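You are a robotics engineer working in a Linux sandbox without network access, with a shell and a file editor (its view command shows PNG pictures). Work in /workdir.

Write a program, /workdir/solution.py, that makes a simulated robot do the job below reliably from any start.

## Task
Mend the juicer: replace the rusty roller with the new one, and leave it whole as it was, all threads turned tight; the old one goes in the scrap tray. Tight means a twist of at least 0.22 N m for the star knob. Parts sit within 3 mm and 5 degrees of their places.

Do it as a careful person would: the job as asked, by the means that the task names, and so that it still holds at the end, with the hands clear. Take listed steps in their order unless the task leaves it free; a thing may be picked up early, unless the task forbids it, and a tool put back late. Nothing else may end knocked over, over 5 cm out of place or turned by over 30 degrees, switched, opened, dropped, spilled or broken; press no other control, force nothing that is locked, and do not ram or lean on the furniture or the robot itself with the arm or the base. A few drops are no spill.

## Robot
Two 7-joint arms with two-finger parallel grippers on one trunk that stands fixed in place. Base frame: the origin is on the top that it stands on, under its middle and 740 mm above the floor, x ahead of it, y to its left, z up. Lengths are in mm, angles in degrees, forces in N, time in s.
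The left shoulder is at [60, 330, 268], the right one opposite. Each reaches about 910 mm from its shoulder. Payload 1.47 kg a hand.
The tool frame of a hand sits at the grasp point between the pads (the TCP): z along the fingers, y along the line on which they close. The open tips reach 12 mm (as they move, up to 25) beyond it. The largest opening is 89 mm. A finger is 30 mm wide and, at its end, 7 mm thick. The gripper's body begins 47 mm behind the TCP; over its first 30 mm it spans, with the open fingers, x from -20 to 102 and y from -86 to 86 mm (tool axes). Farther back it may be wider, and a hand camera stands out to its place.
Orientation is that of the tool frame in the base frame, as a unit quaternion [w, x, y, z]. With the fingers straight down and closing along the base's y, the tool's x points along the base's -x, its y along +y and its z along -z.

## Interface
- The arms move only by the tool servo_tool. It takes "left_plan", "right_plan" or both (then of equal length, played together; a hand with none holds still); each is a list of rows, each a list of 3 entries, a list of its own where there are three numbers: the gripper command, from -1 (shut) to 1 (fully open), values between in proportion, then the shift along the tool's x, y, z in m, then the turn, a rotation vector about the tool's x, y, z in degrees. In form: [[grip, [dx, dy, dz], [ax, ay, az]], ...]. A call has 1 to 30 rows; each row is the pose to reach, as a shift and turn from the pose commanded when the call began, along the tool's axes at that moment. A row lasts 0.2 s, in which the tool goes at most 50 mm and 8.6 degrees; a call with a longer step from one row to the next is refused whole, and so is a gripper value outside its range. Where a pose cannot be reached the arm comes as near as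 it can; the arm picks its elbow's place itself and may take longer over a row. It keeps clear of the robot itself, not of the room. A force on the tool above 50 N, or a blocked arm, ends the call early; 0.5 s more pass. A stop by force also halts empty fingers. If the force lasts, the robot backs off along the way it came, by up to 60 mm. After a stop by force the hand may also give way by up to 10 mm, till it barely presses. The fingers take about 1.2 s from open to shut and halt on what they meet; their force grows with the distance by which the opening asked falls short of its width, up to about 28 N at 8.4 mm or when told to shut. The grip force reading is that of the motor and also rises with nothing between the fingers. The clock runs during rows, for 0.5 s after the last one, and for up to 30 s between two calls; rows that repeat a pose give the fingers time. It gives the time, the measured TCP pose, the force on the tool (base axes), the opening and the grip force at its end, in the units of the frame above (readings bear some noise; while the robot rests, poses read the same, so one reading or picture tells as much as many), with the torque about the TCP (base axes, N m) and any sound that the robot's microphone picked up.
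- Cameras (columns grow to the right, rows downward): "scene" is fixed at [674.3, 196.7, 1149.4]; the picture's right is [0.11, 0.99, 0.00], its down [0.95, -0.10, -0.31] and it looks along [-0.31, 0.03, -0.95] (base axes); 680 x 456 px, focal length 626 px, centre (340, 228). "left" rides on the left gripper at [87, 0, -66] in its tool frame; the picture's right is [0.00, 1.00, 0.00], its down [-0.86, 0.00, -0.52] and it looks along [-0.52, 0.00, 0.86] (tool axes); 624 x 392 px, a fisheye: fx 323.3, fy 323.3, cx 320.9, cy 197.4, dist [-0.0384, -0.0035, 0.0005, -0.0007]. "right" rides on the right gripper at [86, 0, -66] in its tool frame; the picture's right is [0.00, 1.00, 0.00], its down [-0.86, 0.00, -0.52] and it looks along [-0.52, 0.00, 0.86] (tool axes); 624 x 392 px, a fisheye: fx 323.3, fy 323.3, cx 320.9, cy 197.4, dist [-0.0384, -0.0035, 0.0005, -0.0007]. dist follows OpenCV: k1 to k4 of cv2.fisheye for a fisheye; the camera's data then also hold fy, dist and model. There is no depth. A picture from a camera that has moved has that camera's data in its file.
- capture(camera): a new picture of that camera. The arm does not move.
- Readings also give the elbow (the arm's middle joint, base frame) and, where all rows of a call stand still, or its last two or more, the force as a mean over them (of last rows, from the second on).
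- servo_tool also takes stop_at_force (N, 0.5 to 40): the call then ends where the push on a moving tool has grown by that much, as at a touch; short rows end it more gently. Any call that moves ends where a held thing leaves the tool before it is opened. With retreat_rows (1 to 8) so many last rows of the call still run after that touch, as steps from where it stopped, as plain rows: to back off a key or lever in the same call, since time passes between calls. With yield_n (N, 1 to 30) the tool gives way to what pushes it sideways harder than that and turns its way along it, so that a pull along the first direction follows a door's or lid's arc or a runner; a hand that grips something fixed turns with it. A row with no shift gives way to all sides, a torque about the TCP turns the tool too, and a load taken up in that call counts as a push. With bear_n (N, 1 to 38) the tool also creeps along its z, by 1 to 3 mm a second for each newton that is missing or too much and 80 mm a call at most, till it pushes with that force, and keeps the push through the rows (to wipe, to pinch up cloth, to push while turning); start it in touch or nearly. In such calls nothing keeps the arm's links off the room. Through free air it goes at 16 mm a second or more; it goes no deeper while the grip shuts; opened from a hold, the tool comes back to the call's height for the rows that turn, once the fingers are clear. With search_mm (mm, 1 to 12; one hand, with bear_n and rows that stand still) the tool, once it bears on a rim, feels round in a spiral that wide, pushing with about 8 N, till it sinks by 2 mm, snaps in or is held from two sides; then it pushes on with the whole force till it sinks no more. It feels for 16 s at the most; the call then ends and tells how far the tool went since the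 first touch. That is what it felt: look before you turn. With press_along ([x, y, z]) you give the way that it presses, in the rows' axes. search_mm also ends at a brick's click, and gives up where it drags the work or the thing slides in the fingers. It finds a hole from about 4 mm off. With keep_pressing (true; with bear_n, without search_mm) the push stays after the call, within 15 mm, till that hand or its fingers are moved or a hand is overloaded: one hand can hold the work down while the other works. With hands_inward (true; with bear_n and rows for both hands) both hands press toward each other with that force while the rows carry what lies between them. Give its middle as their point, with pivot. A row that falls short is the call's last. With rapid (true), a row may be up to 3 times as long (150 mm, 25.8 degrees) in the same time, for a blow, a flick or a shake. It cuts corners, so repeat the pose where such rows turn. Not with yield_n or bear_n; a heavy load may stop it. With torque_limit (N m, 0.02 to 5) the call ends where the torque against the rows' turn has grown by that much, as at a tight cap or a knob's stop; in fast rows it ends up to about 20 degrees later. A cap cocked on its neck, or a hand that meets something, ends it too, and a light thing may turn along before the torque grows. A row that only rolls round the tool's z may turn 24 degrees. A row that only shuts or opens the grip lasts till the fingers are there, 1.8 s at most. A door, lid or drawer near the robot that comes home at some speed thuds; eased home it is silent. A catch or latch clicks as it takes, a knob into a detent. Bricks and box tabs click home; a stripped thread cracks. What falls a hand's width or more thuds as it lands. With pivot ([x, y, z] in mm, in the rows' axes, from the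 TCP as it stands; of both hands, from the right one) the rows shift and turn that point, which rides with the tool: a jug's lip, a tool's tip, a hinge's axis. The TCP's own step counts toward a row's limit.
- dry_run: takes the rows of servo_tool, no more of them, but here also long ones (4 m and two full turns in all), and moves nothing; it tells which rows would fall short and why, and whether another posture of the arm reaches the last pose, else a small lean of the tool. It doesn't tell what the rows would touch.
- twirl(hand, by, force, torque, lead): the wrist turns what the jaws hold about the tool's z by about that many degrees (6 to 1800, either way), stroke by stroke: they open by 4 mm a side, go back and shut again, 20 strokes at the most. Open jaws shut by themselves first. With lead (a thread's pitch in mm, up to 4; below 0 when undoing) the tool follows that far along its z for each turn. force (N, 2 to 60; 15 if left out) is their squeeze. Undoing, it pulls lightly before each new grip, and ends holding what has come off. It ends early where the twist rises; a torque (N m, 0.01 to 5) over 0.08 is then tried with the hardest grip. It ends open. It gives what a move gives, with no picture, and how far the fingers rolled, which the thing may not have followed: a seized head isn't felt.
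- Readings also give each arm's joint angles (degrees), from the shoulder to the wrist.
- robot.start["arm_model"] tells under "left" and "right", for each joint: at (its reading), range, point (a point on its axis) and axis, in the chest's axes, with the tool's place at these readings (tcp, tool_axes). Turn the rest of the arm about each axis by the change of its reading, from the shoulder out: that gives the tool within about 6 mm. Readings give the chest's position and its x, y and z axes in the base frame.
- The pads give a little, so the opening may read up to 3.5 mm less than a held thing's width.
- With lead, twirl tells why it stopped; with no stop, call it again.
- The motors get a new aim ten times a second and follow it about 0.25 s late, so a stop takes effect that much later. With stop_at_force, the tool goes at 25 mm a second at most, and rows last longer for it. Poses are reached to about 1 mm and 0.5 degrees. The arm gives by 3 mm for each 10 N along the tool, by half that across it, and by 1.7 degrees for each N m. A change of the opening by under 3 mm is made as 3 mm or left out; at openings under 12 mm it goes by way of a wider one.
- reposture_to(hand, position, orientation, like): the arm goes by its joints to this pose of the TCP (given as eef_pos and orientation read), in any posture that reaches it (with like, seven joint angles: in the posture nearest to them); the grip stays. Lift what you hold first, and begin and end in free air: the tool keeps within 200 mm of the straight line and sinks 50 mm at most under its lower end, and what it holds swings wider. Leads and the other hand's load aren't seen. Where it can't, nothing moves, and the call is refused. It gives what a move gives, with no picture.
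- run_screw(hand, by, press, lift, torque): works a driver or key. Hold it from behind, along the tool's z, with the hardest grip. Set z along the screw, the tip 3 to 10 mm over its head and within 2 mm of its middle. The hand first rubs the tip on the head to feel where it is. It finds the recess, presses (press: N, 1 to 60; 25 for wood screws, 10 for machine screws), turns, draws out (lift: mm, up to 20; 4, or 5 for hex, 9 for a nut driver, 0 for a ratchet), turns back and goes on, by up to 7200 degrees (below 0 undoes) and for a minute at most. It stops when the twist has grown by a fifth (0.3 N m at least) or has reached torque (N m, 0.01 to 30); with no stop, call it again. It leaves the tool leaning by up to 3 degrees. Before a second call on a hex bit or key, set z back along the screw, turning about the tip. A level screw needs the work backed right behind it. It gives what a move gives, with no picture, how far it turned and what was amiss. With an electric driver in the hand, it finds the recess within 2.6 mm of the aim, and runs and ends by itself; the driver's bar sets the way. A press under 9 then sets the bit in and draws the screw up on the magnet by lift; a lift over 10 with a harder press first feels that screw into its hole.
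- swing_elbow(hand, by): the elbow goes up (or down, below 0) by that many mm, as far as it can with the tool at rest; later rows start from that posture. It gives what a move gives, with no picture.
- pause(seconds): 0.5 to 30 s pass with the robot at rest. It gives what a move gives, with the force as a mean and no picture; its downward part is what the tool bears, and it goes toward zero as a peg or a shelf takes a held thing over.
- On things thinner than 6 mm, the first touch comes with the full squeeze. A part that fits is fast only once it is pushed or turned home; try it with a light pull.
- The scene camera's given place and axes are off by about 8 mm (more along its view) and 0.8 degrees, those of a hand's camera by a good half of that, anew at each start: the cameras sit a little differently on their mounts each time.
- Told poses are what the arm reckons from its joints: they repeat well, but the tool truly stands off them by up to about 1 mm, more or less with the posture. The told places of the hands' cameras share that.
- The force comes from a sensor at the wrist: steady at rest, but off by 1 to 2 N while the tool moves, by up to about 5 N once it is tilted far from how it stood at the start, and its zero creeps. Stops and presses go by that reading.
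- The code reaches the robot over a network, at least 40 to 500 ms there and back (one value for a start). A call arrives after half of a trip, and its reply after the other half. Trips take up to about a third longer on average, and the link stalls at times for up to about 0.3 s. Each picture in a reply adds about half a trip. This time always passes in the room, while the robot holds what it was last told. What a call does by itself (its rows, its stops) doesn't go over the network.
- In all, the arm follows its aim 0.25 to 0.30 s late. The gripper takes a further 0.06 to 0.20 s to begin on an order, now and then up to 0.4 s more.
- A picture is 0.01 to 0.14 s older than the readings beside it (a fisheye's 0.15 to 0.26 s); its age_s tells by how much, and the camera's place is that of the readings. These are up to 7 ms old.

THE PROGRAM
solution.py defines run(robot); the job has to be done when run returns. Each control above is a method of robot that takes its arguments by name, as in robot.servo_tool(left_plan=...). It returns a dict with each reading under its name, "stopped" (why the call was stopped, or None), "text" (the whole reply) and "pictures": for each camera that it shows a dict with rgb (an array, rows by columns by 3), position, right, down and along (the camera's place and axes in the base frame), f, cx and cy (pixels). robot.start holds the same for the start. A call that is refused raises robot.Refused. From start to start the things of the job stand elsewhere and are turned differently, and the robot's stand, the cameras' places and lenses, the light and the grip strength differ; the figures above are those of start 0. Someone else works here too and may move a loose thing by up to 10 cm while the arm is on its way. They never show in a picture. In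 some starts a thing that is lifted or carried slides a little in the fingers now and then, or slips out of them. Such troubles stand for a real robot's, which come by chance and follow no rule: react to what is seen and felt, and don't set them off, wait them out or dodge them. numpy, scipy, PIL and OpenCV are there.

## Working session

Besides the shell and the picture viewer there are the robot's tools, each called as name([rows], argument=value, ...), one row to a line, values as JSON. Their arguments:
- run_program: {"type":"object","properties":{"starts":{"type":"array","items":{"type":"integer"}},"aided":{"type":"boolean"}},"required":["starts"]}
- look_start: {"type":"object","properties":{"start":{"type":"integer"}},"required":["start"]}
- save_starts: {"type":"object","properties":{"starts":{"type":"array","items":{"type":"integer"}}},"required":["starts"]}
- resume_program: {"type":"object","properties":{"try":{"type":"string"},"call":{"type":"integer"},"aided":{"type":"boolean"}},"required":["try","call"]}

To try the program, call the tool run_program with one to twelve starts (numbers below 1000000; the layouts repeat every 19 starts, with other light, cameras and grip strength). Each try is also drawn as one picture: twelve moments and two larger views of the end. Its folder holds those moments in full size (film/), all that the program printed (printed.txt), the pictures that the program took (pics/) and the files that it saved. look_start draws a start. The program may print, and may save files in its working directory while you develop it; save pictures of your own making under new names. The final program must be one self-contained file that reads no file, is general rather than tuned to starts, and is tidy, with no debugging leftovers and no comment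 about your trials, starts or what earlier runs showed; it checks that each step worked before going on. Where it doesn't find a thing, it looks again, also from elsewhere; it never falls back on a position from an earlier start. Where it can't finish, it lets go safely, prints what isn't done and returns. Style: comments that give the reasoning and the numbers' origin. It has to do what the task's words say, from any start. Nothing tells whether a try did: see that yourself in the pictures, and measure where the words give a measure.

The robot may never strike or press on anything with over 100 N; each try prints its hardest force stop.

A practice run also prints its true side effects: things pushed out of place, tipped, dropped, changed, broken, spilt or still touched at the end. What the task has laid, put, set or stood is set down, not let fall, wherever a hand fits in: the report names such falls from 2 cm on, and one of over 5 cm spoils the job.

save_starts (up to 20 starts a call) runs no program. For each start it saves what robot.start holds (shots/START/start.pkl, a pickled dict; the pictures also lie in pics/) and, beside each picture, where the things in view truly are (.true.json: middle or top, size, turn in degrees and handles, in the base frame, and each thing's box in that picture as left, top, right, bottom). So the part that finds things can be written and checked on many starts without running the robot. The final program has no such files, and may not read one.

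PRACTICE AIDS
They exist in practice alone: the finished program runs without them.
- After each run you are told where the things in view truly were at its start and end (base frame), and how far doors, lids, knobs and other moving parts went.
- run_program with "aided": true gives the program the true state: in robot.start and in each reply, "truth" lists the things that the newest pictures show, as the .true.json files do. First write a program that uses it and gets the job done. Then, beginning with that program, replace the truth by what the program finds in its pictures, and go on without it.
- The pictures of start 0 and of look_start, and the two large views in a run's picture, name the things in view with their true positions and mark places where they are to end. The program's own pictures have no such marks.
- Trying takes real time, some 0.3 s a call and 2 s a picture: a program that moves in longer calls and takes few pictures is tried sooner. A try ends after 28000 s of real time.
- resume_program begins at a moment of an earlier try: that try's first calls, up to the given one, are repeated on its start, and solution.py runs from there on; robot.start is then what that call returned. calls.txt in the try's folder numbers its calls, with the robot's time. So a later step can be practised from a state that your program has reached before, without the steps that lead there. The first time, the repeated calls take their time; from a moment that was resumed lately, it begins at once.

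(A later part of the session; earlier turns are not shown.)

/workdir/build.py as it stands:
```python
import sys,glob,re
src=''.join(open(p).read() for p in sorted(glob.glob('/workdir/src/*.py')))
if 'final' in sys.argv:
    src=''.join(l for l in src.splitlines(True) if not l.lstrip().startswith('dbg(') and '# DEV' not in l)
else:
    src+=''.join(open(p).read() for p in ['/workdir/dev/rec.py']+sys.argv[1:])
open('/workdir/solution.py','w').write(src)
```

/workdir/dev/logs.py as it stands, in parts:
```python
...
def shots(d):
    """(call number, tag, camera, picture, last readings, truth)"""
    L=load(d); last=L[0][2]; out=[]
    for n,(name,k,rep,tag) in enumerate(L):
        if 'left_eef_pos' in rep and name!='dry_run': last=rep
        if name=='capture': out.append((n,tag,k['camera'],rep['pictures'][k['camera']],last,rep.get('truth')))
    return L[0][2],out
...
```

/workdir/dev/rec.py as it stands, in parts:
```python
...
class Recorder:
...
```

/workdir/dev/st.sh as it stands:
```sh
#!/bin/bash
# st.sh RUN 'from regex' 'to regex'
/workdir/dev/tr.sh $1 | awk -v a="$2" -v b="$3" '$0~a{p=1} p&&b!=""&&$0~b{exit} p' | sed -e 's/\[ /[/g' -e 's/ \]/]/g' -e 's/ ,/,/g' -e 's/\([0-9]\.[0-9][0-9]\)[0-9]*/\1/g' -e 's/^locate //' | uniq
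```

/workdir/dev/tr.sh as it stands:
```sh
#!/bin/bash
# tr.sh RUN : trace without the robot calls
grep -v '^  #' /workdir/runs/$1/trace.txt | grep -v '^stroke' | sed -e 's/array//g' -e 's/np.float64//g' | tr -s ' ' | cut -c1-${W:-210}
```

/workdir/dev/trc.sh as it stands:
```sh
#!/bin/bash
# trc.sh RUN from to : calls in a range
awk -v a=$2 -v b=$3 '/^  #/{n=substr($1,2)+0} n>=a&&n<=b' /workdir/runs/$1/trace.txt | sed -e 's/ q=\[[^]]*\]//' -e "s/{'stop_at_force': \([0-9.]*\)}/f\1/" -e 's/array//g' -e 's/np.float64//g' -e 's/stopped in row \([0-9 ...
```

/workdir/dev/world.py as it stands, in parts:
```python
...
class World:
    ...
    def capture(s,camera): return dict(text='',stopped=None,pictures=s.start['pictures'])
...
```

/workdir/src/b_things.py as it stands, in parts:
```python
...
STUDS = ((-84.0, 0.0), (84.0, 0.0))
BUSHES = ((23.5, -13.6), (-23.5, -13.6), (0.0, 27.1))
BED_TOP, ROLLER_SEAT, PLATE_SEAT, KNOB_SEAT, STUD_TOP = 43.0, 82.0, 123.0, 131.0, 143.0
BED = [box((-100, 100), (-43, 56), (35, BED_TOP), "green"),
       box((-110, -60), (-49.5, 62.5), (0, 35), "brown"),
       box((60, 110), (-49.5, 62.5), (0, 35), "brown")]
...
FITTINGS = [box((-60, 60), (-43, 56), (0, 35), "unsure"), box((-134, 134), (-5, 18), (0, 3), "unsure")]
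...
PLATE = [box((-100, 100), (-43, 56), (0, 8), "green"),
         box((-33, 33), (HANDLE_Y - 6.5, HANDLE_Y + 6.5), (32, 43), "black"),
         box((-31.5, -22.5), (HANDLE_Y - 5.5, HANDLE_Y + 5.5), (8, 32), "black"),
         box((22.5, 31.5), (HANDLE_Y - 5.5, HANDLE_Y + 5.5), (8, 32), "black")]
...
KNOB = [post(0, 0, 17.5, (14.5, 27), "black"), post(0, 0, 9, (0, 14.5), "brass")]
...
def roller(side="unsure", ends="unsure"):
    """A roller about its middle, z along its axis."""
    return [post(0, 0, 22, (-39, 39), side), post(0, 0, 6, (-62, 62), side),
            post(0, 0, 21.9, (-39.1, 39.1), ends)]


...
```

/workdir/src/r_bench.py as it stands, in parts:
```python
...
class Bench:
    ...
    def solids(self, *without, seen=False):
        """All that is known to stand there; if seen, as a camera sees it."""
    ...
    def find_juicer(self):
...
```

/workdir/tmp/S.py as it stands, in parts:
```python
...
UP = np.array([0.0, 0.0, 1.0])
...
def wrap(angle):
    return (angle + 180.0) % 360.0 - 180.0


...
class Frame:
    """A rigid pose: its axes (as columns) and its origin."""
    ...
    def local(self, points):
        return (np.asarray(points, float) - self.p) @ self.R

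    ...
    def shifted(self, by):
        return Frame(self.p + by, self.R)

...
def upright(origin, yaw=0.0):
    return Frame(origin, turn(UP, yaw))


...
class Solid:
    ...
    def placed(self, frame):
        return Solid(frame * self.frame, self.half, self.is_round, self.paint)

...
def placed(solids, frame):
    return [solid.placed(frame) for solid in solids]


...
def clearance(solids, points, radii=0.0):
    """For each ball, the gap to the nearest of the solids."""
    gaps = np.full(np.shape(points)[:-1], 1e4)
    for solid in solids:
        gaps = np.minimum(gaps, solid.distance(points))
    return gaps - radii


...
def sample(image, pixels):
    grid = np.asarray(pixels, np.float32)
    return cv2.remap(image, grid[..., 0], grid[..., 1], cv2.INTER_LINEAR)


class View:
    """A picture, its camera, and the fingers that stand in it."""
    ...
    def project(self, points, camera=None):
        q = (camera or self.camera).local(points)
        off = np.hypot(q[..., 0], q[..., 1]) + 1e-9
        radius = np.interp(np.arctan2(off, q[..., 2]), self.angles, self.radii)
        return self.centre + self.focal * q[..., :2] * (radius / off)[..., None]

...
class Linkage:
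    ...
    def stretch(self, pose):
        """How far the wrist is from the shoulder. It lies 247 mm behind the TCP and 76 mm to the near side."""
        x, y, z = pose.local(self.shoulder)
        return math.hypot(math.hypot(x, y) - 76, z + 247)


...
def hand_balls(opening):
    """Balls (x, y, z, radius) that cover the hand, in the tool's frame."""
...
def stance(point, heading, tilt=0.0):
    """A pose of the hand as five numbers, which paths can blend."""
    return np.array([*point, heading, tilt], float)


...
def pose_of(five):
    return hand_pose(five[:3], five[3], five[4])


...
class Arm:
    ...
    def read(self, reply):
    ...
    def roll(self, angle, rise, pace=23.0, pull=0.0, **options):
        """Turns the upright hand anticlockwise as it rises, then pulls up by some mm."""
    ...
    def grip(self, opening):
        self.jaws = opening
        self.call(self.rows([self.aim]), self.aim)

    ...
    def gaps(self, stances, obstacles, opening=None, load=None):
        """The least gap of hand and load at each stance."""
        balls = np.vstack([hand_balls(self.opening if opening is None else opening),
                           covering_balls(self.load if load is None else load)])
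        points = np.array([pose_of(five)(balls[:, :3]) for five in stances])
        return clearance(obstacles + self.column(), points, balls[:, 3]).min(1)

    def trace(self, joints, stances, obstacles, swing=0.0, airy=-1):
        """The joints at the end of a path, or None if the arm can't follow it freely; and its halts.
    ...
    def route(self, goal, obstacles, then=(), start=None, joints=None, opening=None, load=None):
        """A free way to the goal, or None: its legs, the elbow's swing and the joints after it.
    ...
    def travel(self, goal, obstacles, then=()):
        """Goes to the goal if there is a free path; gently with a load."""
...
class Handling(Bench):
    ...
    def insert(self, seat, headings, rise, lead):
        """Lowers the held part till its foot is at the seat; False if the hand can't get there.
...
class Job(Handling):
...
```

```bash
cd /workdir && python3 - <<'E'
import pickle
def load(run):
    f=open(f'runs/{run}/log.pkl','rb'); L=[]
    while True:
        try: L.append(pickle.load(f))
        except EOFError: return L
L=load('021_start12')
print(L[958][2]['text'][:900])
L=load('021_start15')
print(L[222][2]['text'][:1200])
E
```

```text
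t: 1593.0
left_eef_pos: [178.1, 308.8, 106.5]
left_orientation: [0.13, 0.864, 0.39, -0.29]
left_ft_force: [0.1, -0.8, 0.6]
left_wrist_torque: [0.15, -0.05, -0.06]
left_opening: 57.1
left_grasp_force: 0.2
left_joint angles: [-21.7, -34.1, 0.1, 170.2, 16.2, 78.3, 18.7]
left_elbow: [-52.0, 284.9, 540.1]
left hand out of reach, approached as far as the arm can: row 2 (row 2: the arm would meet the robot's body; short by 3.0 mm and 0.0 degrees)
right_eef_pos: [260.2, -330.4, 330.1]
right_orientation: [0.0, 0.966, -0.259, 0.002]
right_ft_force: [-0.3, -0.6, 0.3]
right_wrist_torque: [0.07, -0.03, -0.01]
right_opening: 0.0
right_grasp_force: 20.7
right_joint angles: [-2.8, -55.9, 1.5, 141.9, 1.1, 93.8, 28.1]
right_elbow: [-152.9, -318.2, 475.8]
left joints allow a turn about the tool's z of: [0.0, 0.0]
chest position: [0.0, -0.0, 268.1]
chest axes: [[1.0, 0.0, 0.0], [0.0, 1.0, 0.0], [0.0, 0.0, 1
t: 395.1
left_eef_pos: [325.8, 182.4, 108.6]
left_orientation: [-0.452, -0.195, 0.856, -0.157]
left_ft_force: [5.0, -1.3, -1.3]
left_wrist_torque: [-0.14, 0.13, -0.21]
left_opening: 34.0
left_grasp_force: 27.5
left_joint angles: [6.4, 16.4, -1.3, 127.7, 30.7, 87.5, -165.8]
left_elbow: [192.0, 315.9, 534.1]
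right_eef_pos: [200.9, -188.5, 330.2]
right_orientation: [0.0, 0.992, 0.129, -0.002]
right_ft_force: [-0.1, -0.4, 0.4]
right_wrist_torque: [0.07, -0.01, -0.02]
right_opening: 0.0
right_grasp_force: 17.3
right_joint angles: [31.8, -56.2, 7.0, 141.6, 5.9, 94.5, 21.4]
right_elbow: [-126.1, -438.1, 474.0]
left joints allow a turn about the tool's z of: [10.0, -350.0]
chest position: [-0.1, 0.1, 268.1]
chest axes: [[1.0, 0.0001, 0.0], [-0.0001, 1.0, 0.0], [0.0, 0.0, 1.0]]
stops so far: 1, the hardest at 69 N
stopped in row 5 (left hand): the force on the tool passed its limit at 69 N (the readings are from after the stop); the commanded pose is now the measured one
```

```bash
cd /workdir && grep -m1 '^juicer' runs/021_start15/trace.txt; cat > tmp/g1.py <<'E'
import sys; sys.path.insert(0,'/workdir')
import glob
src=''.join(open(f).read() for f in sorted(glob.glob('/workdir/src/*.py')))
def dbg(*a): pass
exec(src)
np.set_printoptions(precision=1,suppress=True,linewidth=170)
E
cat > tmp/g2.py <<'E'
exec(open('/workdir/tmp/g1.py').read())
import re
l=[x for x in open('/workdir/runs/021_start15/trace.txt') if x.startswith('juicer')][0]
v=[float(x) for x in re.findall(r'-?\d+\.?\d*',l)[:4]]
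J=upright(v[:3],v[3]); print(v)
sol=placed(BED+FITTINGS+placed(PLATE,Frame(PLATE_SEAT*UP))+[s for x,y in BUSHES for s in placed(roller(),Frame((x,y,ROLLER_SEAT)))]+[s for x,y in STUDS for s in placed(KNOB,Frame((x,y,KNOB_SEAT)))],J)
for five,op in ((stance((330.9,183.3,90),-151.3,53.2),48),(stance((325.8,182.4,108.6),-151.4,57.1),34),(stance((327,186.1,60.1),-150.4,53.7),48)):
    b=hand_balls(op); P=pose_of(five); pts=P(b[:,:3]); g=clearance(sol,pts,b[:,3])
    print('tcp',J.local(P.p),'h',wrap(five[3]-J.yaw))
    for i in np.argsort(g)[:4]: print('  ',b[i],J.local(pts[i]),g[i].round(1))
E
python3 tmp/g2.py; cat dev/logs.py | head -40
```

```text
juicer [240.82 254.56   0.  ] -134.97600788805775 0.718035343035343 8 [-0.4   0.89 -0.28] [-0.5   0.28 -0.42] coarse off [ 2.44 -4.69  0.  ]
[240.82, 254.56, 0.0, -134.97600788805775]
tcp [-13.3 114.1  90. ] h -16.32399211194226
   [  0.  46. -62.  19.] [-73.8  83.9 127.1] 8.9
   [  0.   39.  -33.3  16. ] [-49.8  84.2 110. ] 15.0
   [  0.  22. -79.  32.] [-80.2 110.8 137.3] 23.1
   [ 9.  30.   9.7  6. ] [-9.1 81.6 91.4] 27.3
tcp [ -9.  111.1 108.6] h -16.423992111942255
   [  0.  39. -62.  19.] [-70.   88.4 142.3] 15.3
   [  0.  32. -32.  16.] [-43.8  88.  126. ] 16.0
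   [  0.  22. -79.  32.] [-78.9 108.8 151.5] 24.6
   [ 9. 23. 11.  6.] [ -2.   85.1 110.2] 25.8
tcp [-12.5 109.4  60.1] h -15.423992111942255
   [  0.  46. -62.  19.] [-72.9  78.3  96.8] 15.4
   [-9.  30.   9.7  6. ] [-18.1  79.8  47.1] 18.1
   [ 0.  30.   9.7  6. ] [-13.   78.4  54.4] 19.1
   [ 0.  28.  18.7  4. ] [-5.4 78.4 49. ] 19.2
import pickle,cv2,numpy as np,sys,glob
def load(d):
    out=[]; f=open(glob.glob(f'/workdir/runs/{d}/log.pkl')[0],'rb')
    while True:
        try: e=pickle.load(f)
        except (EOFError,pickle.UnpicklingError): break
        for p in (e[2].get('pictures') or {}).values():
            p['rgb']=cv2.imdecode(np.frombuffer(p.pop('png'),np.uint8),1)
        out.append(e)
    return out
def shots(d):
    """(call number, tag, camera, picture, last readings, truth)"""
    L=load(d); last=L[0][2]; out=[]
    for n,(name,k,rep,tag) in enumerate(L):
        if 'left_eef_pos' in rep and name!='dry_run': last=rep
        if name=='capture': out.append((n,tag,k['camera'],rep['pictures'][k['camera']],last,rep.get('truth')))
    return L[0][2],out
def sheet(ims,out,cols=3,k=1.0):
    r=[]
    for t,im in ims:
        im=cv2.resize(im[:,:,::-1].copy(),(int(624*k),int(392*k)),interpolation=cv2.INTER_CUBIC if k>1 else cv2.INTER_AREA)
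        cv2.putText(im,t,(8,20),0,0.6,(0,255,255),2); r.append(im)
    while len(r)%cols: r.append(np.zeros_like(r[0]))
    cv2.imwrite(out,np.vstack([np.hstack(r[i:i+cols]) for i in range(0,len(r),cols)]))
if __name__=='__main__':
    d=sys.argv[1]; sel=sys.argv[4:]
    _,S=shots(d)
    if len(sel)==1 and '-' in sel[0]: a,b=map(int,sel[0].split('-')); sel=[str(i) for i in range(a,b+1)]
    sheet([(f'{n} {tag}',p['rgb']) for n,tag,c,p,_,_ in S if not sel or str(n) in sel or tag in sel],'/workdir/tmp/a.png',int(sys.argv[2]),float(sys.argv[3]))
```

```bash
cd /workdir && cat > tmp/mv.py <<'E'
import sys; sys.path.insert(0,'/workdir/dev')
import pickle,numpy as np
f=open(f'/workdir/runs/{sys.argv[1]}/log.pkl','rb'); n=0; last={}
while True:
    try: e=pickle.load(f)
    except Exception: break
    seen={}
    for t in e[2].get('truth') or []:
        if 'centre' in t and any(k in t['name'] for k in sys.argv[2:]):
            c=np.array(t['centre']); k=t['name']
            if k not in last or np.linalg.norm(c-last[k])>5: print(n,k,c,t.get('tilt'),t.get('turn')); last[k]=c
    n+=1
E
python3 tmp/mv.py 021_start16 scrap | head -20; grep -n "DROPPED\|TROUBLE\|STEP" runs/021_start16/trace.txt | cut -c1-170
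```

```text
0 scrap tray [438. 424.  18.] 0 None
284 scrap tray [608. 610.  18.] 0 None
1:STEP finding the juicer and its parts
55:STEP taking off the first star knob
110:DROPPED star knob [296.01 289.65 215.   115.59  -0.08]
111:TROUBLE dropped on purpose ['<lambda>', 'take_off', 'stand_up', 'park', 'go_above', 'travel', 'move']
147:DROPPED star knob [281.79 198.82 215.     4.3    0.86]
148:TROUBLE dropped on purpose ['<lambda>', 'take_off', 'stand_up', 'park', 'go_above', 'travel', 'move']
167:STEP taking off the second star knob
221:DROPPED star knob [204.28 137.69 195.72  41.18   0.12]
222:TROUBLE dropped on purpose ['<lambda>', 'take_off', 'stand_up', 'park', 'go_above', 'travel', 'move']
246:STEP lifting off the cheek plate
273:STEP putting the rusty roller in the scrap tray
297:DROPPED rusty roller [334.19 345.42 295.   -67.46  12.  ]
298:TROUBLE dropped on purpose ['scrap', 'lay_in_tray', 'travel', 'move']
353:STEP fitting the new roller
367:TROUBLE the thing slipped out of the fingers ['fit_new_roller', 'pick_up', 'lift', 'feel', 'play', 'call']
411:STEP putting the cheek plate back
445:STEP tightening the first star knob
536:STEP tightening the second star knob
634:STEP seeing that the rusty roller is still in the tray
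```

View /workdir/runs/021_start16/film.png

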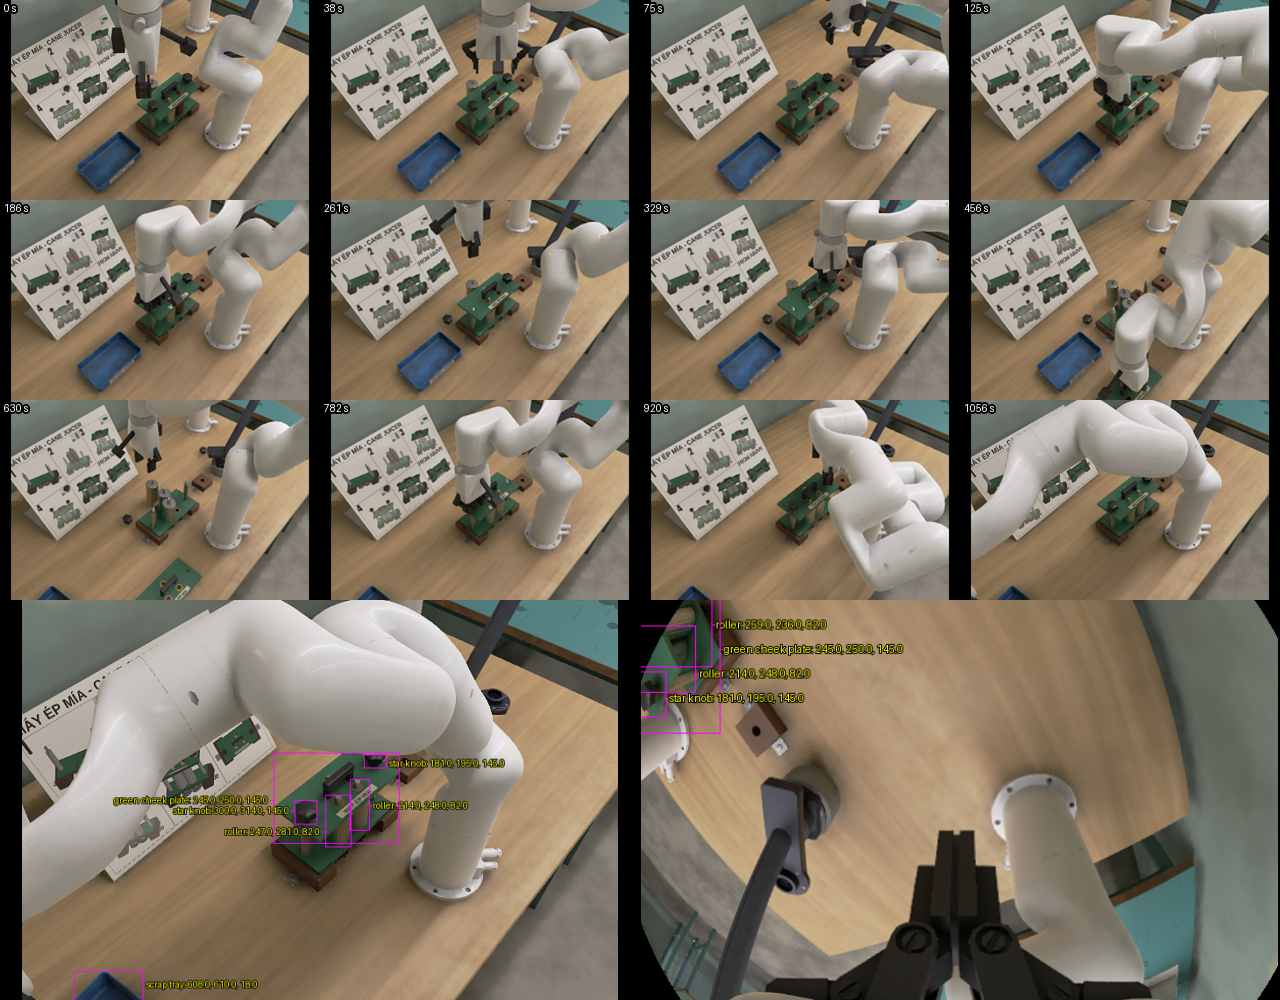

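```bash
cd /workdir && W=250 dev/trc.sh 021_start16 268 300 | cut -c1-250; cat runs/021_start16/printed.txt | tail; cat > tmp/tt.py <<'E'
import sys,pickle,numpy as np
f=open(f'/workdir/runs/{sys.argv[1]}/log.pkl','rb'); n=0
while True:
    try: e=pickle.load(f)
    except Exception: break
    if int(sys.argv[2])<=n<=int(sys.argv[3]):
        x=[(t['name'],t.get('centre'),t.get('tilt')) for t in e[2].get('truth') or [] if sys.argv[4] in t['name']]
        if x: print(n,e[0],x)
    n+=1
E
python3 tmp/tt.py 021_start16 255 290 scrap
```

```text
 #268 capture {'camera': 'left'} scrap/reach_for/descend/look
locate rusty roller 1 1 [0.76] (([ 24.22, -14.41, 82. ]), ([0., 0., 1.]), -30.0) 0.6 err [-0.7 -0.1 -0. ] rusty tilt 0
 #269 t=477.9 scrap/reach_for/descend/feel l n=10 f5.0 p=[211.4 247.4 114.7] h=15.1 ti=-10.1 F=[ 0.01 0.16 -0.08] T=[-0.01 0.01 0. ] op=57.1 gf=0.0
 #270 t=479.9 scrap/pick_up/grip l n=1 p=[211.4 247.4 114.7] h=15.1 ti=-10.1 F=[-0.07 0.25 0.17] T=[-0.03 -0.01 0.02] op=43.5 gf=27.6
grip rusty roller [ 7.71 0. 31.84] [-0.18 0. -0.98]
 held err [ 0.65 0.01 -0.12] tilt 0 slant 10.1
 #271 t=484.6 scrap/pick_up/lift/feel l n=20 f18.0 p=[211.7 247.7 215.1] h=15.2 ti=-10.1 F=[-0.5 0.1 -5.1] T=[-0.02 -0.02 -0.02] op=43.5 gf=27.0
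 #272 t=487.1 scrap/pick_up/lift/feel l n=9 f18.0 p=[211.1 247.4 249.9] h=15.1 ti=-10.1 F=[-0.32 0.33 -4.98] T=[-0.03 0.01 0.01] op=43.5 gf=27.7
 #274 t=490.9 lay_in_tray/travel/move/move l n=15 p=[311.8 327.9 295.4] h=-52.5 ti=7.7 F=[-0.1 0. -5. ] T=[0.05 0.03 0. ] op=43.5 gf=27.3
 #275 reposture_to t=492.0 scrap/lay_in_tray/travel/swing_elbow l n=0 {'position': [311.839389768162, 327.7518712296809, 295.2], 'orientation': [0.02991602794056897, 0.8948981823134209, -0.44095903346774434, 0.06178515491270602], 'like': [20.28485842
 #276 reposture_to t=493.1 scrap/lay_in_tray/travel/swing_elbow l n=0 {'position': [311.839389768162, 327.7518712296809, 295.2], 'orientation': [0.02991602794056897, 0.8948981823134209, -0.44095903346774434, 0.06178515491270602], 'like': [6.958719836
 #278 t=494.2 scrap/lay_in_tray/travel/move l n=2 p=[334. 345.6 295. ] h=-67.1 ti=11.9 F=[ 0. 0.3 -4.8] T=[0.02 0.03 0. ] op=43.5 gf=27.8
 #279 t=495.4 lay_in_tray/travel/move/grip l n=1 p=[334.2 345.7 295. ] h=-67.4 ti=11.9 F=[-0.12 0.29 -1.43] T=[-0.07 -0.02 -0.01] op=63.2 gf=0.0 SOUND heard: thud
DROPPED rusty roller [334.19 345.42 295. -67.46 12. ]
TROUBLE dropped on purpose ['scrap', 'lay_in_tray', 'travel', 'move']
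 #280 t=496.4 recover/grip l n=1 p=[334.2 345.6 294.9] h=-67.4 ti=11.9 F=[-0.14 0.44 -0.12] T=[-0.05 -0.02 -0.01] op=57.1 gf=0.1
 #281 t=498.3 recover/feel l n=6 f25.0 p=[334.2 344.8 315. ] h=-67.4 ti=11.9 F=[-0.25 0.26 -0.27] T=[-0.03 0. 0. ] op=57.1 gf=0.1
 #282 reposture_to t=499.4 find_tray/look_down_on/travel/swing_elbow l n=0 {'position': [334.1867321274072, 345.42492215197007, 315.0], 'orientation': [0.05803921456843576, 0.8271288102990789, -0.5522062400409228, 0.08693474107269349], 'like': [-1.61
 #284 t=502.3 look_down_on/travel/move/move l n=11 p=[457.9 415.6 229.7] h=-25.8 ti=-0.2 F=[ 0. 0.3 -0.1] T=[-0.05 0.01 0.01] op=57.1 gf=0.0
 #285 capture {'camera': 'left'} scrap/find_tray/look_down_on/look
 #287 t=506.0 look_down_on/travel/move/move l n=14 p=[449.7 447.1 229.7] h=54.6 ti=-0.3 F=[ 0.2 0. -0.2] T=[-0.01 0.05 0. ] op=57.1 gf=0.1
 #288 capture {'camera': 'left'} scrap/find_tray/look_down_on/look
locate scrap tray 2 4 [0.09, 0.09, 0.06, 0.0] (([-494.42, 24.98, 0. ]), ([0., 0., 1.]), 133.7) 235.8 
 #290 t=510.3 look_down_on/travel/move/move l n=16 p=[455.3 411.6 300.5] h=-35.5 ti=-0.0 F=[-0.1 0.5 -0.1] T=[-0.08 -0.01 0. ] op=57.1 gf=0.1
 #291 capture {'camera': 'left'} find_tray/seek/look_down_on/look
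 #293 t=514.4 look_down_on/travel/move/move l n=16 p=[446. 448.6 300.1] h=64.5 ti=0.0 F=[-0.1 0.2 -0.3] T=[-0.02 -0.01 0.01] op=57.1 gf=0.0
 #294 capture {'camera': 'left'} find_tray/seek/look_down_on/look
locate scrap tray 2 3 [0.64, 0.47, 0.19] (([-513.84, 5.64, 0. ]), ([0., 0., 1.]), 8.4) None 
 #296 t=519.0 look_down_on/travel/move/move l n=17 p=[350.9 327.3 299.5] h=-46.7 ti=0.0 F=[-0.3 0.2 -0.2] T=[-0.03 -0.03 0. ] op=57.1 gf=0.2
 #297 capture {'camera': 'left'} reach_for/seek/look_down_on/look
 #299 t=523.0 look_down_on/travel/move/move l n=16 p=[349.4 365.9 299.5] h=53.4 ti=-0.0 F=[0.2 0.2 0. ] T=[-0.03 0.04 0. ] op=57.1 gf=0.2
 #300 reposture_to t=524.2 seek/look_down_on/travel/swing_elbow l n=0 {'position': [349.2681980600541, 365.82377262989354, 299.75], 'orientation': [0.0010004735136994642, 0.8935696244869131, 0.4489232395524349, 0.0005002367568497321], 'like': [-6.487
The juicer is mended, and the rusty roller is in the scrap tray.
255 servo_tool [('cane scrap', None, None), ('scrap tray', [438.0, 424.0, 18.0], 0)]
256 capture [('cane scrap', None, None), ('scrap tray', [438.0, 424.0, 18.0], 0)]
257 dry_run [('cane scrap', None, None), ('scrap tray', [438.0, 424.0, 18.0], 0)]
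258 servo_tool [('cane scrap', None, None), ('scrap tray', [438.0, 424.0, 18.0], 0)]
259 capture [('cane scrap', None, None), ('scrap tray', [438.0, 424.0, 18.0], 0)]
260 dry_run [('cane scrap', None, None), ('scrap tray', [438.0, 424.0, 18.0], 0)]
261 servo_tool [('cane scrap', None, None), ('scrap tray', [438.0, 424.0, 18.0], 0)]
262 capture [('cane scrap', None, None), ('scrap tray', [438.0, 424.0, 18.0], 0)]
263 dry_run [('cane scrap', None, None), ('scrap tray', [438.0, 424.0, 18.0], 0)]
264 servo_tool [('cane scrap', None, None), ('scrap tray', [438.0, 424.0, 18.0], 0)]
265 reposture_to [('cane scrap', None, None), ('scrap tray', [438.0, 424.0, 18.0], 0)]
266 capture [('cane scrap', None, None), ('scrap tray', [438.0, 424.0, 18.0], 0)]
267 servo_tool [('cane scrap', None, None), ('scrap tray', [438.0, 424.0, 18.0], 0)]
268 capture [('cane scrap', None, None), ('scrap tray', [438.0, 424.0, 18.0], 0)]
269 servo_tool [('cane scrap', None, None), ('scrap tray', [438.0, 424.0, 18.0], 0)]
270 servo_tool [('cane scrap', None, None), ('scrap tray', [438.0, 424.0, 18.0], 0)]
271 servo_tool [('cane scrap', None, None), ('scrap tray', [438.0, 424.0, 18.0], 0)]
272 servo_tool [('cane scrap', None, None), ('scrap tray', [438.0, 424.0, 18.0], 0)]
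273 dry_run [('cane scrap', None, None), ('scrap tray', [438.0, 424.0, 18.0], 0)]
274 servo_tool [('cane scrap', None, None), ('scrap tray', [438.0, 424.0, 18.0], 0)]
275 reposture_to [('cane scrap', None, None), ('scrap tray', [438.0, 424.0, 18.0], 0)]
276 reposture_to [('cane scrap', None, None), ('scrap tray', [438.0, 424.0, 18.0], 0)]
277 dry_run [('cane scrap', None, None), ('scrap tray', [438.0, 424.0, 18.0], 0)]
278 servo_tool [('cane scrap', None, None), ('scrap tray', [438.0, 424.0, 18.0], 0)]
279 servo_tool [('cane scrap', None, None)]
280 servo_tool [('cane scrap', None, None)]
281 servo_tool [('cane scrap', None, None)]
282 reposture_to [('cane scrap', None, None)]
283 dry_run [('cane scrap', None, None)]
284 servo_tool [('cane scrap', None, None), ('scrap tray', [608.0, 610.0, 18.0], 0)]
285 capture [('cane scrap', None, None), ('scrap tray', [608.0, 610.0, 18.0], 0)]
286 dry_run [('cane scrap', None, None), ('scrap tray', [608.0, 610.0, 18.0], 0)]
287 servo_tool [('cane scrap', None, None), ('scrap tray', [608.0, 610.0, 18.0], 0)]
288 capture [('cane scrap', None, None), ('scrap tray', [608.0, 610.0, 18.0], 0)]
289 dry_run [('cane scrap', None, None), ('scrap tray', [608.0, 610.0, 18.0], 0)]
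290 servo_tool [('cane scrap', None, None), ('scrap tray', [608.0, 610.0, 18.0], 0)]
```

```bash
cd /workdir && for d in runs/0*/; do [ -f $d/trace.txt ] && grep -B1 -H "TROUBLE the thing slipped" $d/trace.txt | sed -e 's/ q=\[[^]]*\]//' -e 's/ T=\[[^]]*\]//' -e 's#runs/##' -e 's#/*trace.txt##' | tr -s ' ' | cut -c1-230; done; ls runs | tr '\n' ' '; grep -l "left the tool" runs/*/calls.txt runs/*/trace.txt 2>/dev/null
```

```text
013_start13- #69 t=172.1 unscrew/park/travel/move l n=18 p=[283.2 423.4 167.9] h=22.8 ti=0.3 F=[ 0.1 -0.2 0.1] op=0.0 gf=14.4 STOP stopped in row 16 (left hand): the held thing SOUND heard: thud
013_start13:TROUBLE the thing slipped out of the fingers Traceback (most recent call last):
014_start0- #162 t=373.3 lay_in_tray/look_down_on/travel/move l n=20 p=[232.3 70.2 269.8] h=-66.5 ti=-0.1 F=[ 0.1 -0.4 0.2] op=20.0 gf=1.1 STOP stopped in row 17 (left hand): the held thing SOUND heard: thud
014_start0:TROUBLE the thing slipped out of the fingers ['run', 'mend', 'scrap', 'lay_in_tray', 'look_down_on', 'travel', 'move', 'play', 'call']
019_start9- #462 t=778.4 insert/go_above/travel/move r n=20 p=[ 282.1 -435.9 216.9] h=-45.4 ti=-0.1 F=[-0.3 0.4 -0.3] op=0.0 gf=22.4 STOP stopped in row 14 (right hand): the held thin SOUND heard: thud
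019_start9:TROUBLE the thing slipped out of the fingers ['refit_plate', 'insert', 'go_above', 'travel', 'move', 'play', 'call']
020_start0- #329 t=616.8 insert/go_above/travel/move l n=20 p=[483.1 151.9 145. ] h=44.6 ti=-0.1 F=[ 0.1 -0.3 -0.1] op=0.0 gf=22.5 STOP stopped in row 4 (left hand): the held thing 
020_start0:TROUBLE the thing slipped out of the fingers ['refit_plate', 'insert', 'go_above', 'travel', 'move', 'play', 'call']
020_start2- #258 t=508.6 insert/go_above/travel/move l n=20 p=[377.1 183. 214.8] h=-23.7 ti=0.2 F=[ 0.2 0.2 -0.3] op=0.0 gf=13.8 STOP stopped in row 12 (left hand): the held thing SOUND heard: thud
020_start2:TROUBLE the thing slipped out of the fingers ['<lambda>', 'screw_on', 'put_on', 'insert', 'go_above', 'travel', 'move', 'play', 'call']
020_start8- #266 t=523.1 fit_new_roller/pick_up/lift/feel r n=10 {'stop_at_force': 18.0} p=[ 479.1 -465.9 138.1] h=-18.1 ti=0.2 F=[-0.2 -0.6 -0.2] op=29.3 gf=0.8 STOP stopped in row 9 (right hand): the held thing
020_start8:TROUBLE the thing slipped out of the fingers ['fit_new_roller', 'pick_up', 'lift', 'feel', 'play', 'call']
021_start16- #343 t=598.6 fit_new_roller/pick_up/lift/feel l n=10 {'stop_at_force': 18.0} p=[300. 171.1 134.8] h=-33.4 ti=-12.0 F=[ 0.17 0.41 -0.1 ] op=25.2 gf=1.2 STOP stopped in row 10 (left hand): the held thing
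021_start16:TROUBLE the thing slipped out of the fingers ['fit_new_roller', 'pick_up', 'lift', 'feel', 'play', 'call']
021_start18- #442 t=790.1 go_above/travel/move/move l n=20 p=[309.4 544.2 217.9] h=44.9 ti=0.0 F=[-0.2 0. -0.8] op=0.0 gf=22.5 STOP stopped in row 10 (left hand): the held thing SOUND heard: thud
021_start18:TROUBLE the thing slipped out of the fingers ['refit_plate', 'insert', 'go_above', 'travel', 'move', 'move', 'play', 'call']
002_start4 003_start4 004_start4 005_start4 006_start4 007_start4 010_start5 010_start7 011_start0 011_start1 011_start13 011_start14 011_start17 011_start18 011_start2 011_start3 011_start8 011_start9 012_start13 012_start4 013_start13 013_start4 014_start0 014_start1 014_start10 014_start14 014_start2 014_start3 014_start4 014_start6 015_start1 015_start4 016_start0 016_start3 016_start6 016_start7 017_start1 018_start0 019_start17 019_start5 019_start7 019_start9 020_start0 020_start1 020_start10 020_start11 020_start2 020_start4 020_start7 020_start8 021_start12 021_start13 021_start14 021_start15 021_start16 021_start18 021_start3 021_start6 
```

```bash
cd /workdir && dev/st.sh 021_start18 'DROPPED' '' | head -40 | cut -c1-200
```

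```text
DROPPED star knob [311.15 253.15 215. 43.57 -0.01]
TROUBLE dropped on purpose ['<lambda>', 'take_off', 'stand_up', 'park', 'go_above', 'travel', 'move']
star knob 2 5 [0.77, 0.26, 0.0, 0.0, 0.0] (([-48.44, 50.03, 130.71]), ([-0.02, 0.04, 1.]), -19.8) None err [-0.5 0.5 -0.3] star k tilt 0
star knob 3 7 [0.82, 0.74, 0.72, 0.46, 0.0] (([-48.62, 50.25, 130.71]), ([-0.03, 0.03, 1.]), 39.0) 0.3 err [-0.2 0.6 -0.3] star k tilt 0
star knob 1 1 [0.9] (([-48.52, 50.34, 130.71]), ([-0.03, 0.03, 1.]), 40.7) 0.1 err [-0.2 0.5 -0.3] star k tilt 0
star knob 1 1 [0.77] (([-48.53, 49.8, 130.71]), ([-0.02, 0.04, 1.]), 41.1) 0.5 err [-0.6 0.7 -0.3] star k tilt 0
grip star knob [-0.64 0.05 29.89] [0.05 -0. -1.]
 held err [0.5 0.03 -0.3] tilt 0 slant -2.6
parked star knob 0.11 [13.98 2.62]
star knob 1 3 [0.66, 0.66, 0.0] (([-0.06, 120.47, 0.]), ([0., 0., 1.]), 130.4) 0.3 err [-0.5 -0.4 0.] star k tilt 0
STEP taking off the second star knob
star knob 1 1 [0.9] (([84.6, -0.23, 131.]), ([0., 0., 1.]), 58.5) 0.6 err [0.3 -0. -0.] star k tilt 0
star knob 1 1 [0.88] (([84.72, -0.09, 131.]), ([0., 0., 1.]), 118.4) 0.2 err [0.3 -0.2 -0.] star k tilt 0
grip star knob [-0.29 0. 30.] [0. 0. -1.]
 held err [0.18 -0.19 -0.9] tilt 0 slant -0.0
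DROPPED star knob [253.84 127.11 195.92 -6.75 -0.03]
TROUBLE dropped on purpose ['<lambda>', 'take_off', 'stand_up', 'park', 'go_above', 'travel', 'move']
star knob 2 44 [0.86, 0.86, 0.74, 0.69, 0.54] (([222.6, 169.5, 27.]), ([0., 0., -1.]), -70.2) None err [-1.1 -6.6 -3.] star k tilt 176
star knob 3 42 [0.74, 0.74, 0.74, 0.7, 0.7] (([222.2, 169.44, 27.]), ([0., 0., -1.]), -129.0) 0.4 err [-0.9 -6.3 -3.] star k tilt 176
star knob 1 2 [0.92, 0.52] (([220.74, 168.04, 27.]), ([0., 0., -1.]), 170.8) 2.0 err [-0.8 -4.3 -3.] star k tilt 176
star knob 1 2 [0.86, 0.46] (([221.25, 168.18, 27.]), ([0., 0., -1.]), 169.3) 0.5 err [-1.1 -4.7 -3.] star k tilt 176
grip star knob [3.98 0.02 11.08] [-0.81 -0. 0.59]
 held err [1.49 -0.8 0.35] tilt 180 slant 126.0
DROPPED star knob [240.5 33.47 130. -58.19 22.68]
TROUBLE dropped on purpose ['<lambda>', 'take_off', 'stand_up', 'park', 'go_above', 'travel', 'move']
star knob 2 46 [0.85, 0.71, 0.69, 0.68, 0.08] (([104.72, 192.25, 0.]), ([0., 0., 1.]), -5.1) None err [2.3 -3.3 -2.] star k tilt 32
star knob 3 36 [0.59, 0.55, 0.54, 0.52, 0.51] (([104.5, 191.73, 0.]), ([0., 0., 1.]), 56.4) 0.6 err [2.1 -2.7 -2.] star k tilt 32
STEP lifting off the cheek plate
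cheek plate 1 1 [0.86] (([0.52, -0.52, 123.]), ([0., 0., 1.]), 0.3) 0.7 err [0.1 0.1 -0.] green tilt 0
cheek plate 1 1 [0.85] (([0.52, -0.19, 123.]), ([0., 0., 1.]), 0.4) 0.3 err [0.4 -0.1 -0.] green tilt 0
grip cheek plate [-0.28 -6.5 49.29] [-0. 0. -1.]
 held err [-0.19 -0.16 -0.] tilt 0 slant 0.0
parked cheek plate 0.31 [44.92 -0.04]
cheek plate 1 5 [0.93, 0.05, 0.05, 0.04, 0.02] (([-280.47, -180.71, 0.]), ([0., 0., 1.]), -0.1) 0.6 err [0.2 0.2 -0.] green tilt 0
STEP putting the rusty roller in the scrap tray
scrap tray 2 4 [0.63, 0.63, 0.26, 0.26] (([-258.73, 16.97, 0.]), ([0., 0., 1.]), 0.1) 4.9 
rusty roller 1 1 [0.86] (([23.75, -14.28, 82.]), ([0., 0., 1.]), -30.0) 0.7 err [0.4 -0. -0.] rusty tilt 0
rusty roller 1 1 [0.79] (([24.4, -14.25, 82.]), ([0., 0., 1.]), -30.0) 0.7 err [-0.1 -0.5 -0.] rusty tilt 0
grip rusty roller [7.23 0. 31.93] [-0.18 0. -0.98]
 held err [0.19 -0.05 -0.04] tilt 0 slant 10.2
```

```bash
cd /workdir && cat > dev/e9.py <<'E'

# ---- experiment: the gripper's outline ----
def run(robot):
    robot=Recorder(robot); job=Job(robot); job.find_juicer(); arm=job.arms[0]; job.arm,job.idle=job.arms
    cam=robot.start['pictures']['scene']; p=np.array(cam['position'])+480*np.array(cam['along'])
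    ok=arm.travel(stance(p+(45,0,-15),0,72),job.solids()); dbg('ok',ok)
    if not ok: return
    for o in (89,72,57,48,34,13,0):
        arm.grip(o); robot.pause(seconds=0.8); robot.capture(camera='scene')
    arm.roll(-90,0.0) if arm.joints[6]<0 else arm.roll(90,0.0)
    for o in (0,48,89):
        arm.grip(o); robot.pause(seconds=0.8); robot.capture(camera='scene')
E
python3 build.py dev/e9.py
```

```text
(no output)
```

run_program(starts=[0], aided=true)

```text
start 0: the program ran to its end; ended at 0 s after 0 calls; force stops 0; side effects: none; picture: runs/022_start0/film.png
truly, at the start (base frame, mm): roller middle [354.0, 250.0, 82.0], turned 45.0 degrees; roller middle [591.0, 459.0, 62.0], turned 37.0 degrees; roller middle [341.0, 295.0, 82.0], turned 45.0 degrees; green cheek plate middle [356.0, 280.0, 145.0], turned 45.0 degrees; star knob middle [301.0, 216.0, 145.0], turned 45.0 degrees; star knob middle [420.0, 335.0, 145.0], turned 45.0 degrees; rusty roller middle [387.0, 283.0, 82.0], turned 45.0 degrees; cane scrap top [163.0, 106.0, 4.0], turned 45.0 degrees; leaflet middle [232.0, 577.0, 133.0], turned 35.0 degrees
truly, at the end (base frame, mm): roller middle [354.0, 250.0, 82.0], turned 45.0 degrees; roller middle [591.0, 459.0, 62.0], turned 37.0 degrees; roller middle [341.0, 295.0, 82.0], turned 45.0 degrees; green cheek plate middle [356.0, 280.0, 145.0], turned 45.0 degrees; star knob middle [301.0, 216.0, 145.0], turned 45.0 degrees; star knob middle [420.0, 335.0, 145.0], turned 45.0 degrees; rusty roller middle [387.0, 283.0, 82.0], turned 45.0 degrees; cane scrap top [163.0, 106.0, 4.0], turned 45.0 degrees; leaflet middle [232.0, 577.0, 133.0], turned 35.0 degrees
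```

```bash
cd /workdir && cat runs/022_start0/trace.txt; cat > tmp/g3.py <<'E'
exec(open('/workdir/tmp/g1.py').read())
import pickle
st=pickle.load(open('/workdir/shots/0/start.pkl','rb'))
class Rb: start=st
job=Job(Rb()); job.find_juicer(); job.arm,job.idle=job.arms; arm=job.arm
cam=st['pictures']['scene']
for d in (480,520,560,600):
  for h,t in ((0,72),(-20,72),(0,65)):
    p=np.array(cam['position'])+d*np.array(cam['along']); g=stance(p+(45,0,-15),h,t)
    print(d,h,t,g,arm.linkage.stretch(pose_of(g)),arm.gaps([g],job.solids()),arm.route(g,job.solids()) is not None)
E
python3 tmp/g3.py
```

```text
ok False
480 0 72 [572.6 212.4 677.6   0.   72. ] 497.62782990545105 [371.5] False
480 -20 72 [572.6 212.4 677.6 -20.   72. ] 494.1086272481794 [352.1] False
480 0 65 [572.6 212.4 677.6   0.   65. ] 525.3648935941744 [371.9] False
520 0 72 [560.3 213.7 639.6   0.   72. ] 459.4797308713759 [372.7] False
520 -20 72 [560.3 213.7 639.6 -20.   72. ] 455.6237816456411 [340.4] False
520 0 65 [560.3 213.7 639.6   0.   65. ] 486.887408747924 [372.4] False
560 0 72 [548.1 215.  601.5   0.   72. ] 421.6548786325177 [364.] False
560 -20 72 [548.1 215.  601.5 -20.   72. ] 417.42292480264064 [330.7] False
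560 0 65 [548.1 215.  601.5   0.   65. ] 448.66185088478557 [375.] False
600 0 72 [535.9 216.3 563.4   0.   72. ] 384.2428146555485 [325.7] True
600 -20 72 [535.9 216.3 563.4 -20.   72. ] 379.59143031175586 [320.6] True
600 0 65 [535.9 216.3 563.4   0.   65. ] 410.7546671349921 [355.] True
```

```bash
cd /workdir && sed -i 's/+480\*np/+600*np/' dev/e9.py && python3 build.py dev/e9.py
```

```text
(no output)
```

run_program(starts=[0], aided=true)

```text
start 0: the program ran to its end; ended at 49 s after 39 calls; force stops 0; side effects: none; picture: runs/023_start0/film.png
truly, at the start (base frame, mm): roller middle [354.0, 250.0, 82.0], turned 45.0 degrees; roller middle [591.0, 459.0, 62.0], turned 37.0 degrees; roller middle [341.0, 295.0, 82.0], turned 45.0 degrees; green cheek plate middle [356.0, 280.0, 145.0], turned 45.0 degrees; star knob middle [301.0, 216.0, 145.0], turned 45.0 degrees; star knob middle [420.0, 335.0, 145.0], turned 45.0 degrees; rusty roller middle [387.0, 283.0, 82.0], turned 45.0 degrees; cane scrap top [163.0, 106.0, 4.0], turned 45.0 degrees; leaflet middle [232.0, 577.0, 133.0], turned 35.0 degrees
truly, at the end (base frame, mm): roller middle [591.0, 459.0, 62.0], turned 37.0 degrees; roller middle [341.0, 295.0, 82.0], turned 45.0 degrees; green cheek plate middle [356.0, 280.0, 145.0], turned 45.0 degrees; star knob middle [301.0, 216.0, 145.0], turned 45.0 degrees; star knob middle [420.0, 335.0, 145.0], turned 45.0 degrees; rusty roller middle [387.0, 283.0, 82.0], turned 45.0 degrees; cane scrap top [163.0, 106.0, 4.0], turned 45.0 degrees
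```

```bash
cd /workdir && cat > tmp/g4.py <<'E'
exec(open('/workdir/tmp/g1.py').read())
sys.path.insert(0,'/workdir/dev'); import logs
_,S=logs.shots('023_start0'); ims=[]
OFF=eval(sys.argv[1]) if len(sys.argv)>1 else (0,0,0)
for n,tag,c,p,rep,_ in S:
    w,x,y,z=rep['left_orientation']; P=Frame(rep['left_eef_pos'],Rotation.from_quat([x,y,z,w]).as_matrix())
    v=View(p); v.camera=v.camera.shifted(np.array(OFF,float)); op=rep['left_opening']; k=2.0
    side=len(ims)>=7
    us,zs=np.meshgrid(np.arange(-105,105,1/k),np.arange(-150,35,1/k))
    pts=np.stack([us,0*us,zs],-1) if side else np.stack([0*us,us,zs],-1)
    im=sample(v.rgb,v.project(P(pts))); im=(255*(np.clip(im,0,255)/255)**0.6).astype(np.uint8)[:,:,::-1].copy()
    for b in hand_balls(op): cv2.circle(im,(int((b[0 if side else 1]+105)*k),int((b[2]+150)*k)),int(b[3]*k),(0,0,255),1)
    for u in range(-100,101,20): cv2.line(im,(int((u+105)*k),0),(int((u+105)*k),6+6*(u==0)),(255,0,0),1)
    cv2.putText(im,f'{op}',(4,360),0,0.6,(0,255,255),2); ims.append(im)
ims=[ims[i] for i in (0,2,3,4,6,8)]
cv2.imwrite('/workdir/tmp/a.png',np.vstack([np.hstack(ims[:3]),np.hstack(ims[3:])]))
E
python3 tmp/g4.py
```

```text
(no output)
```

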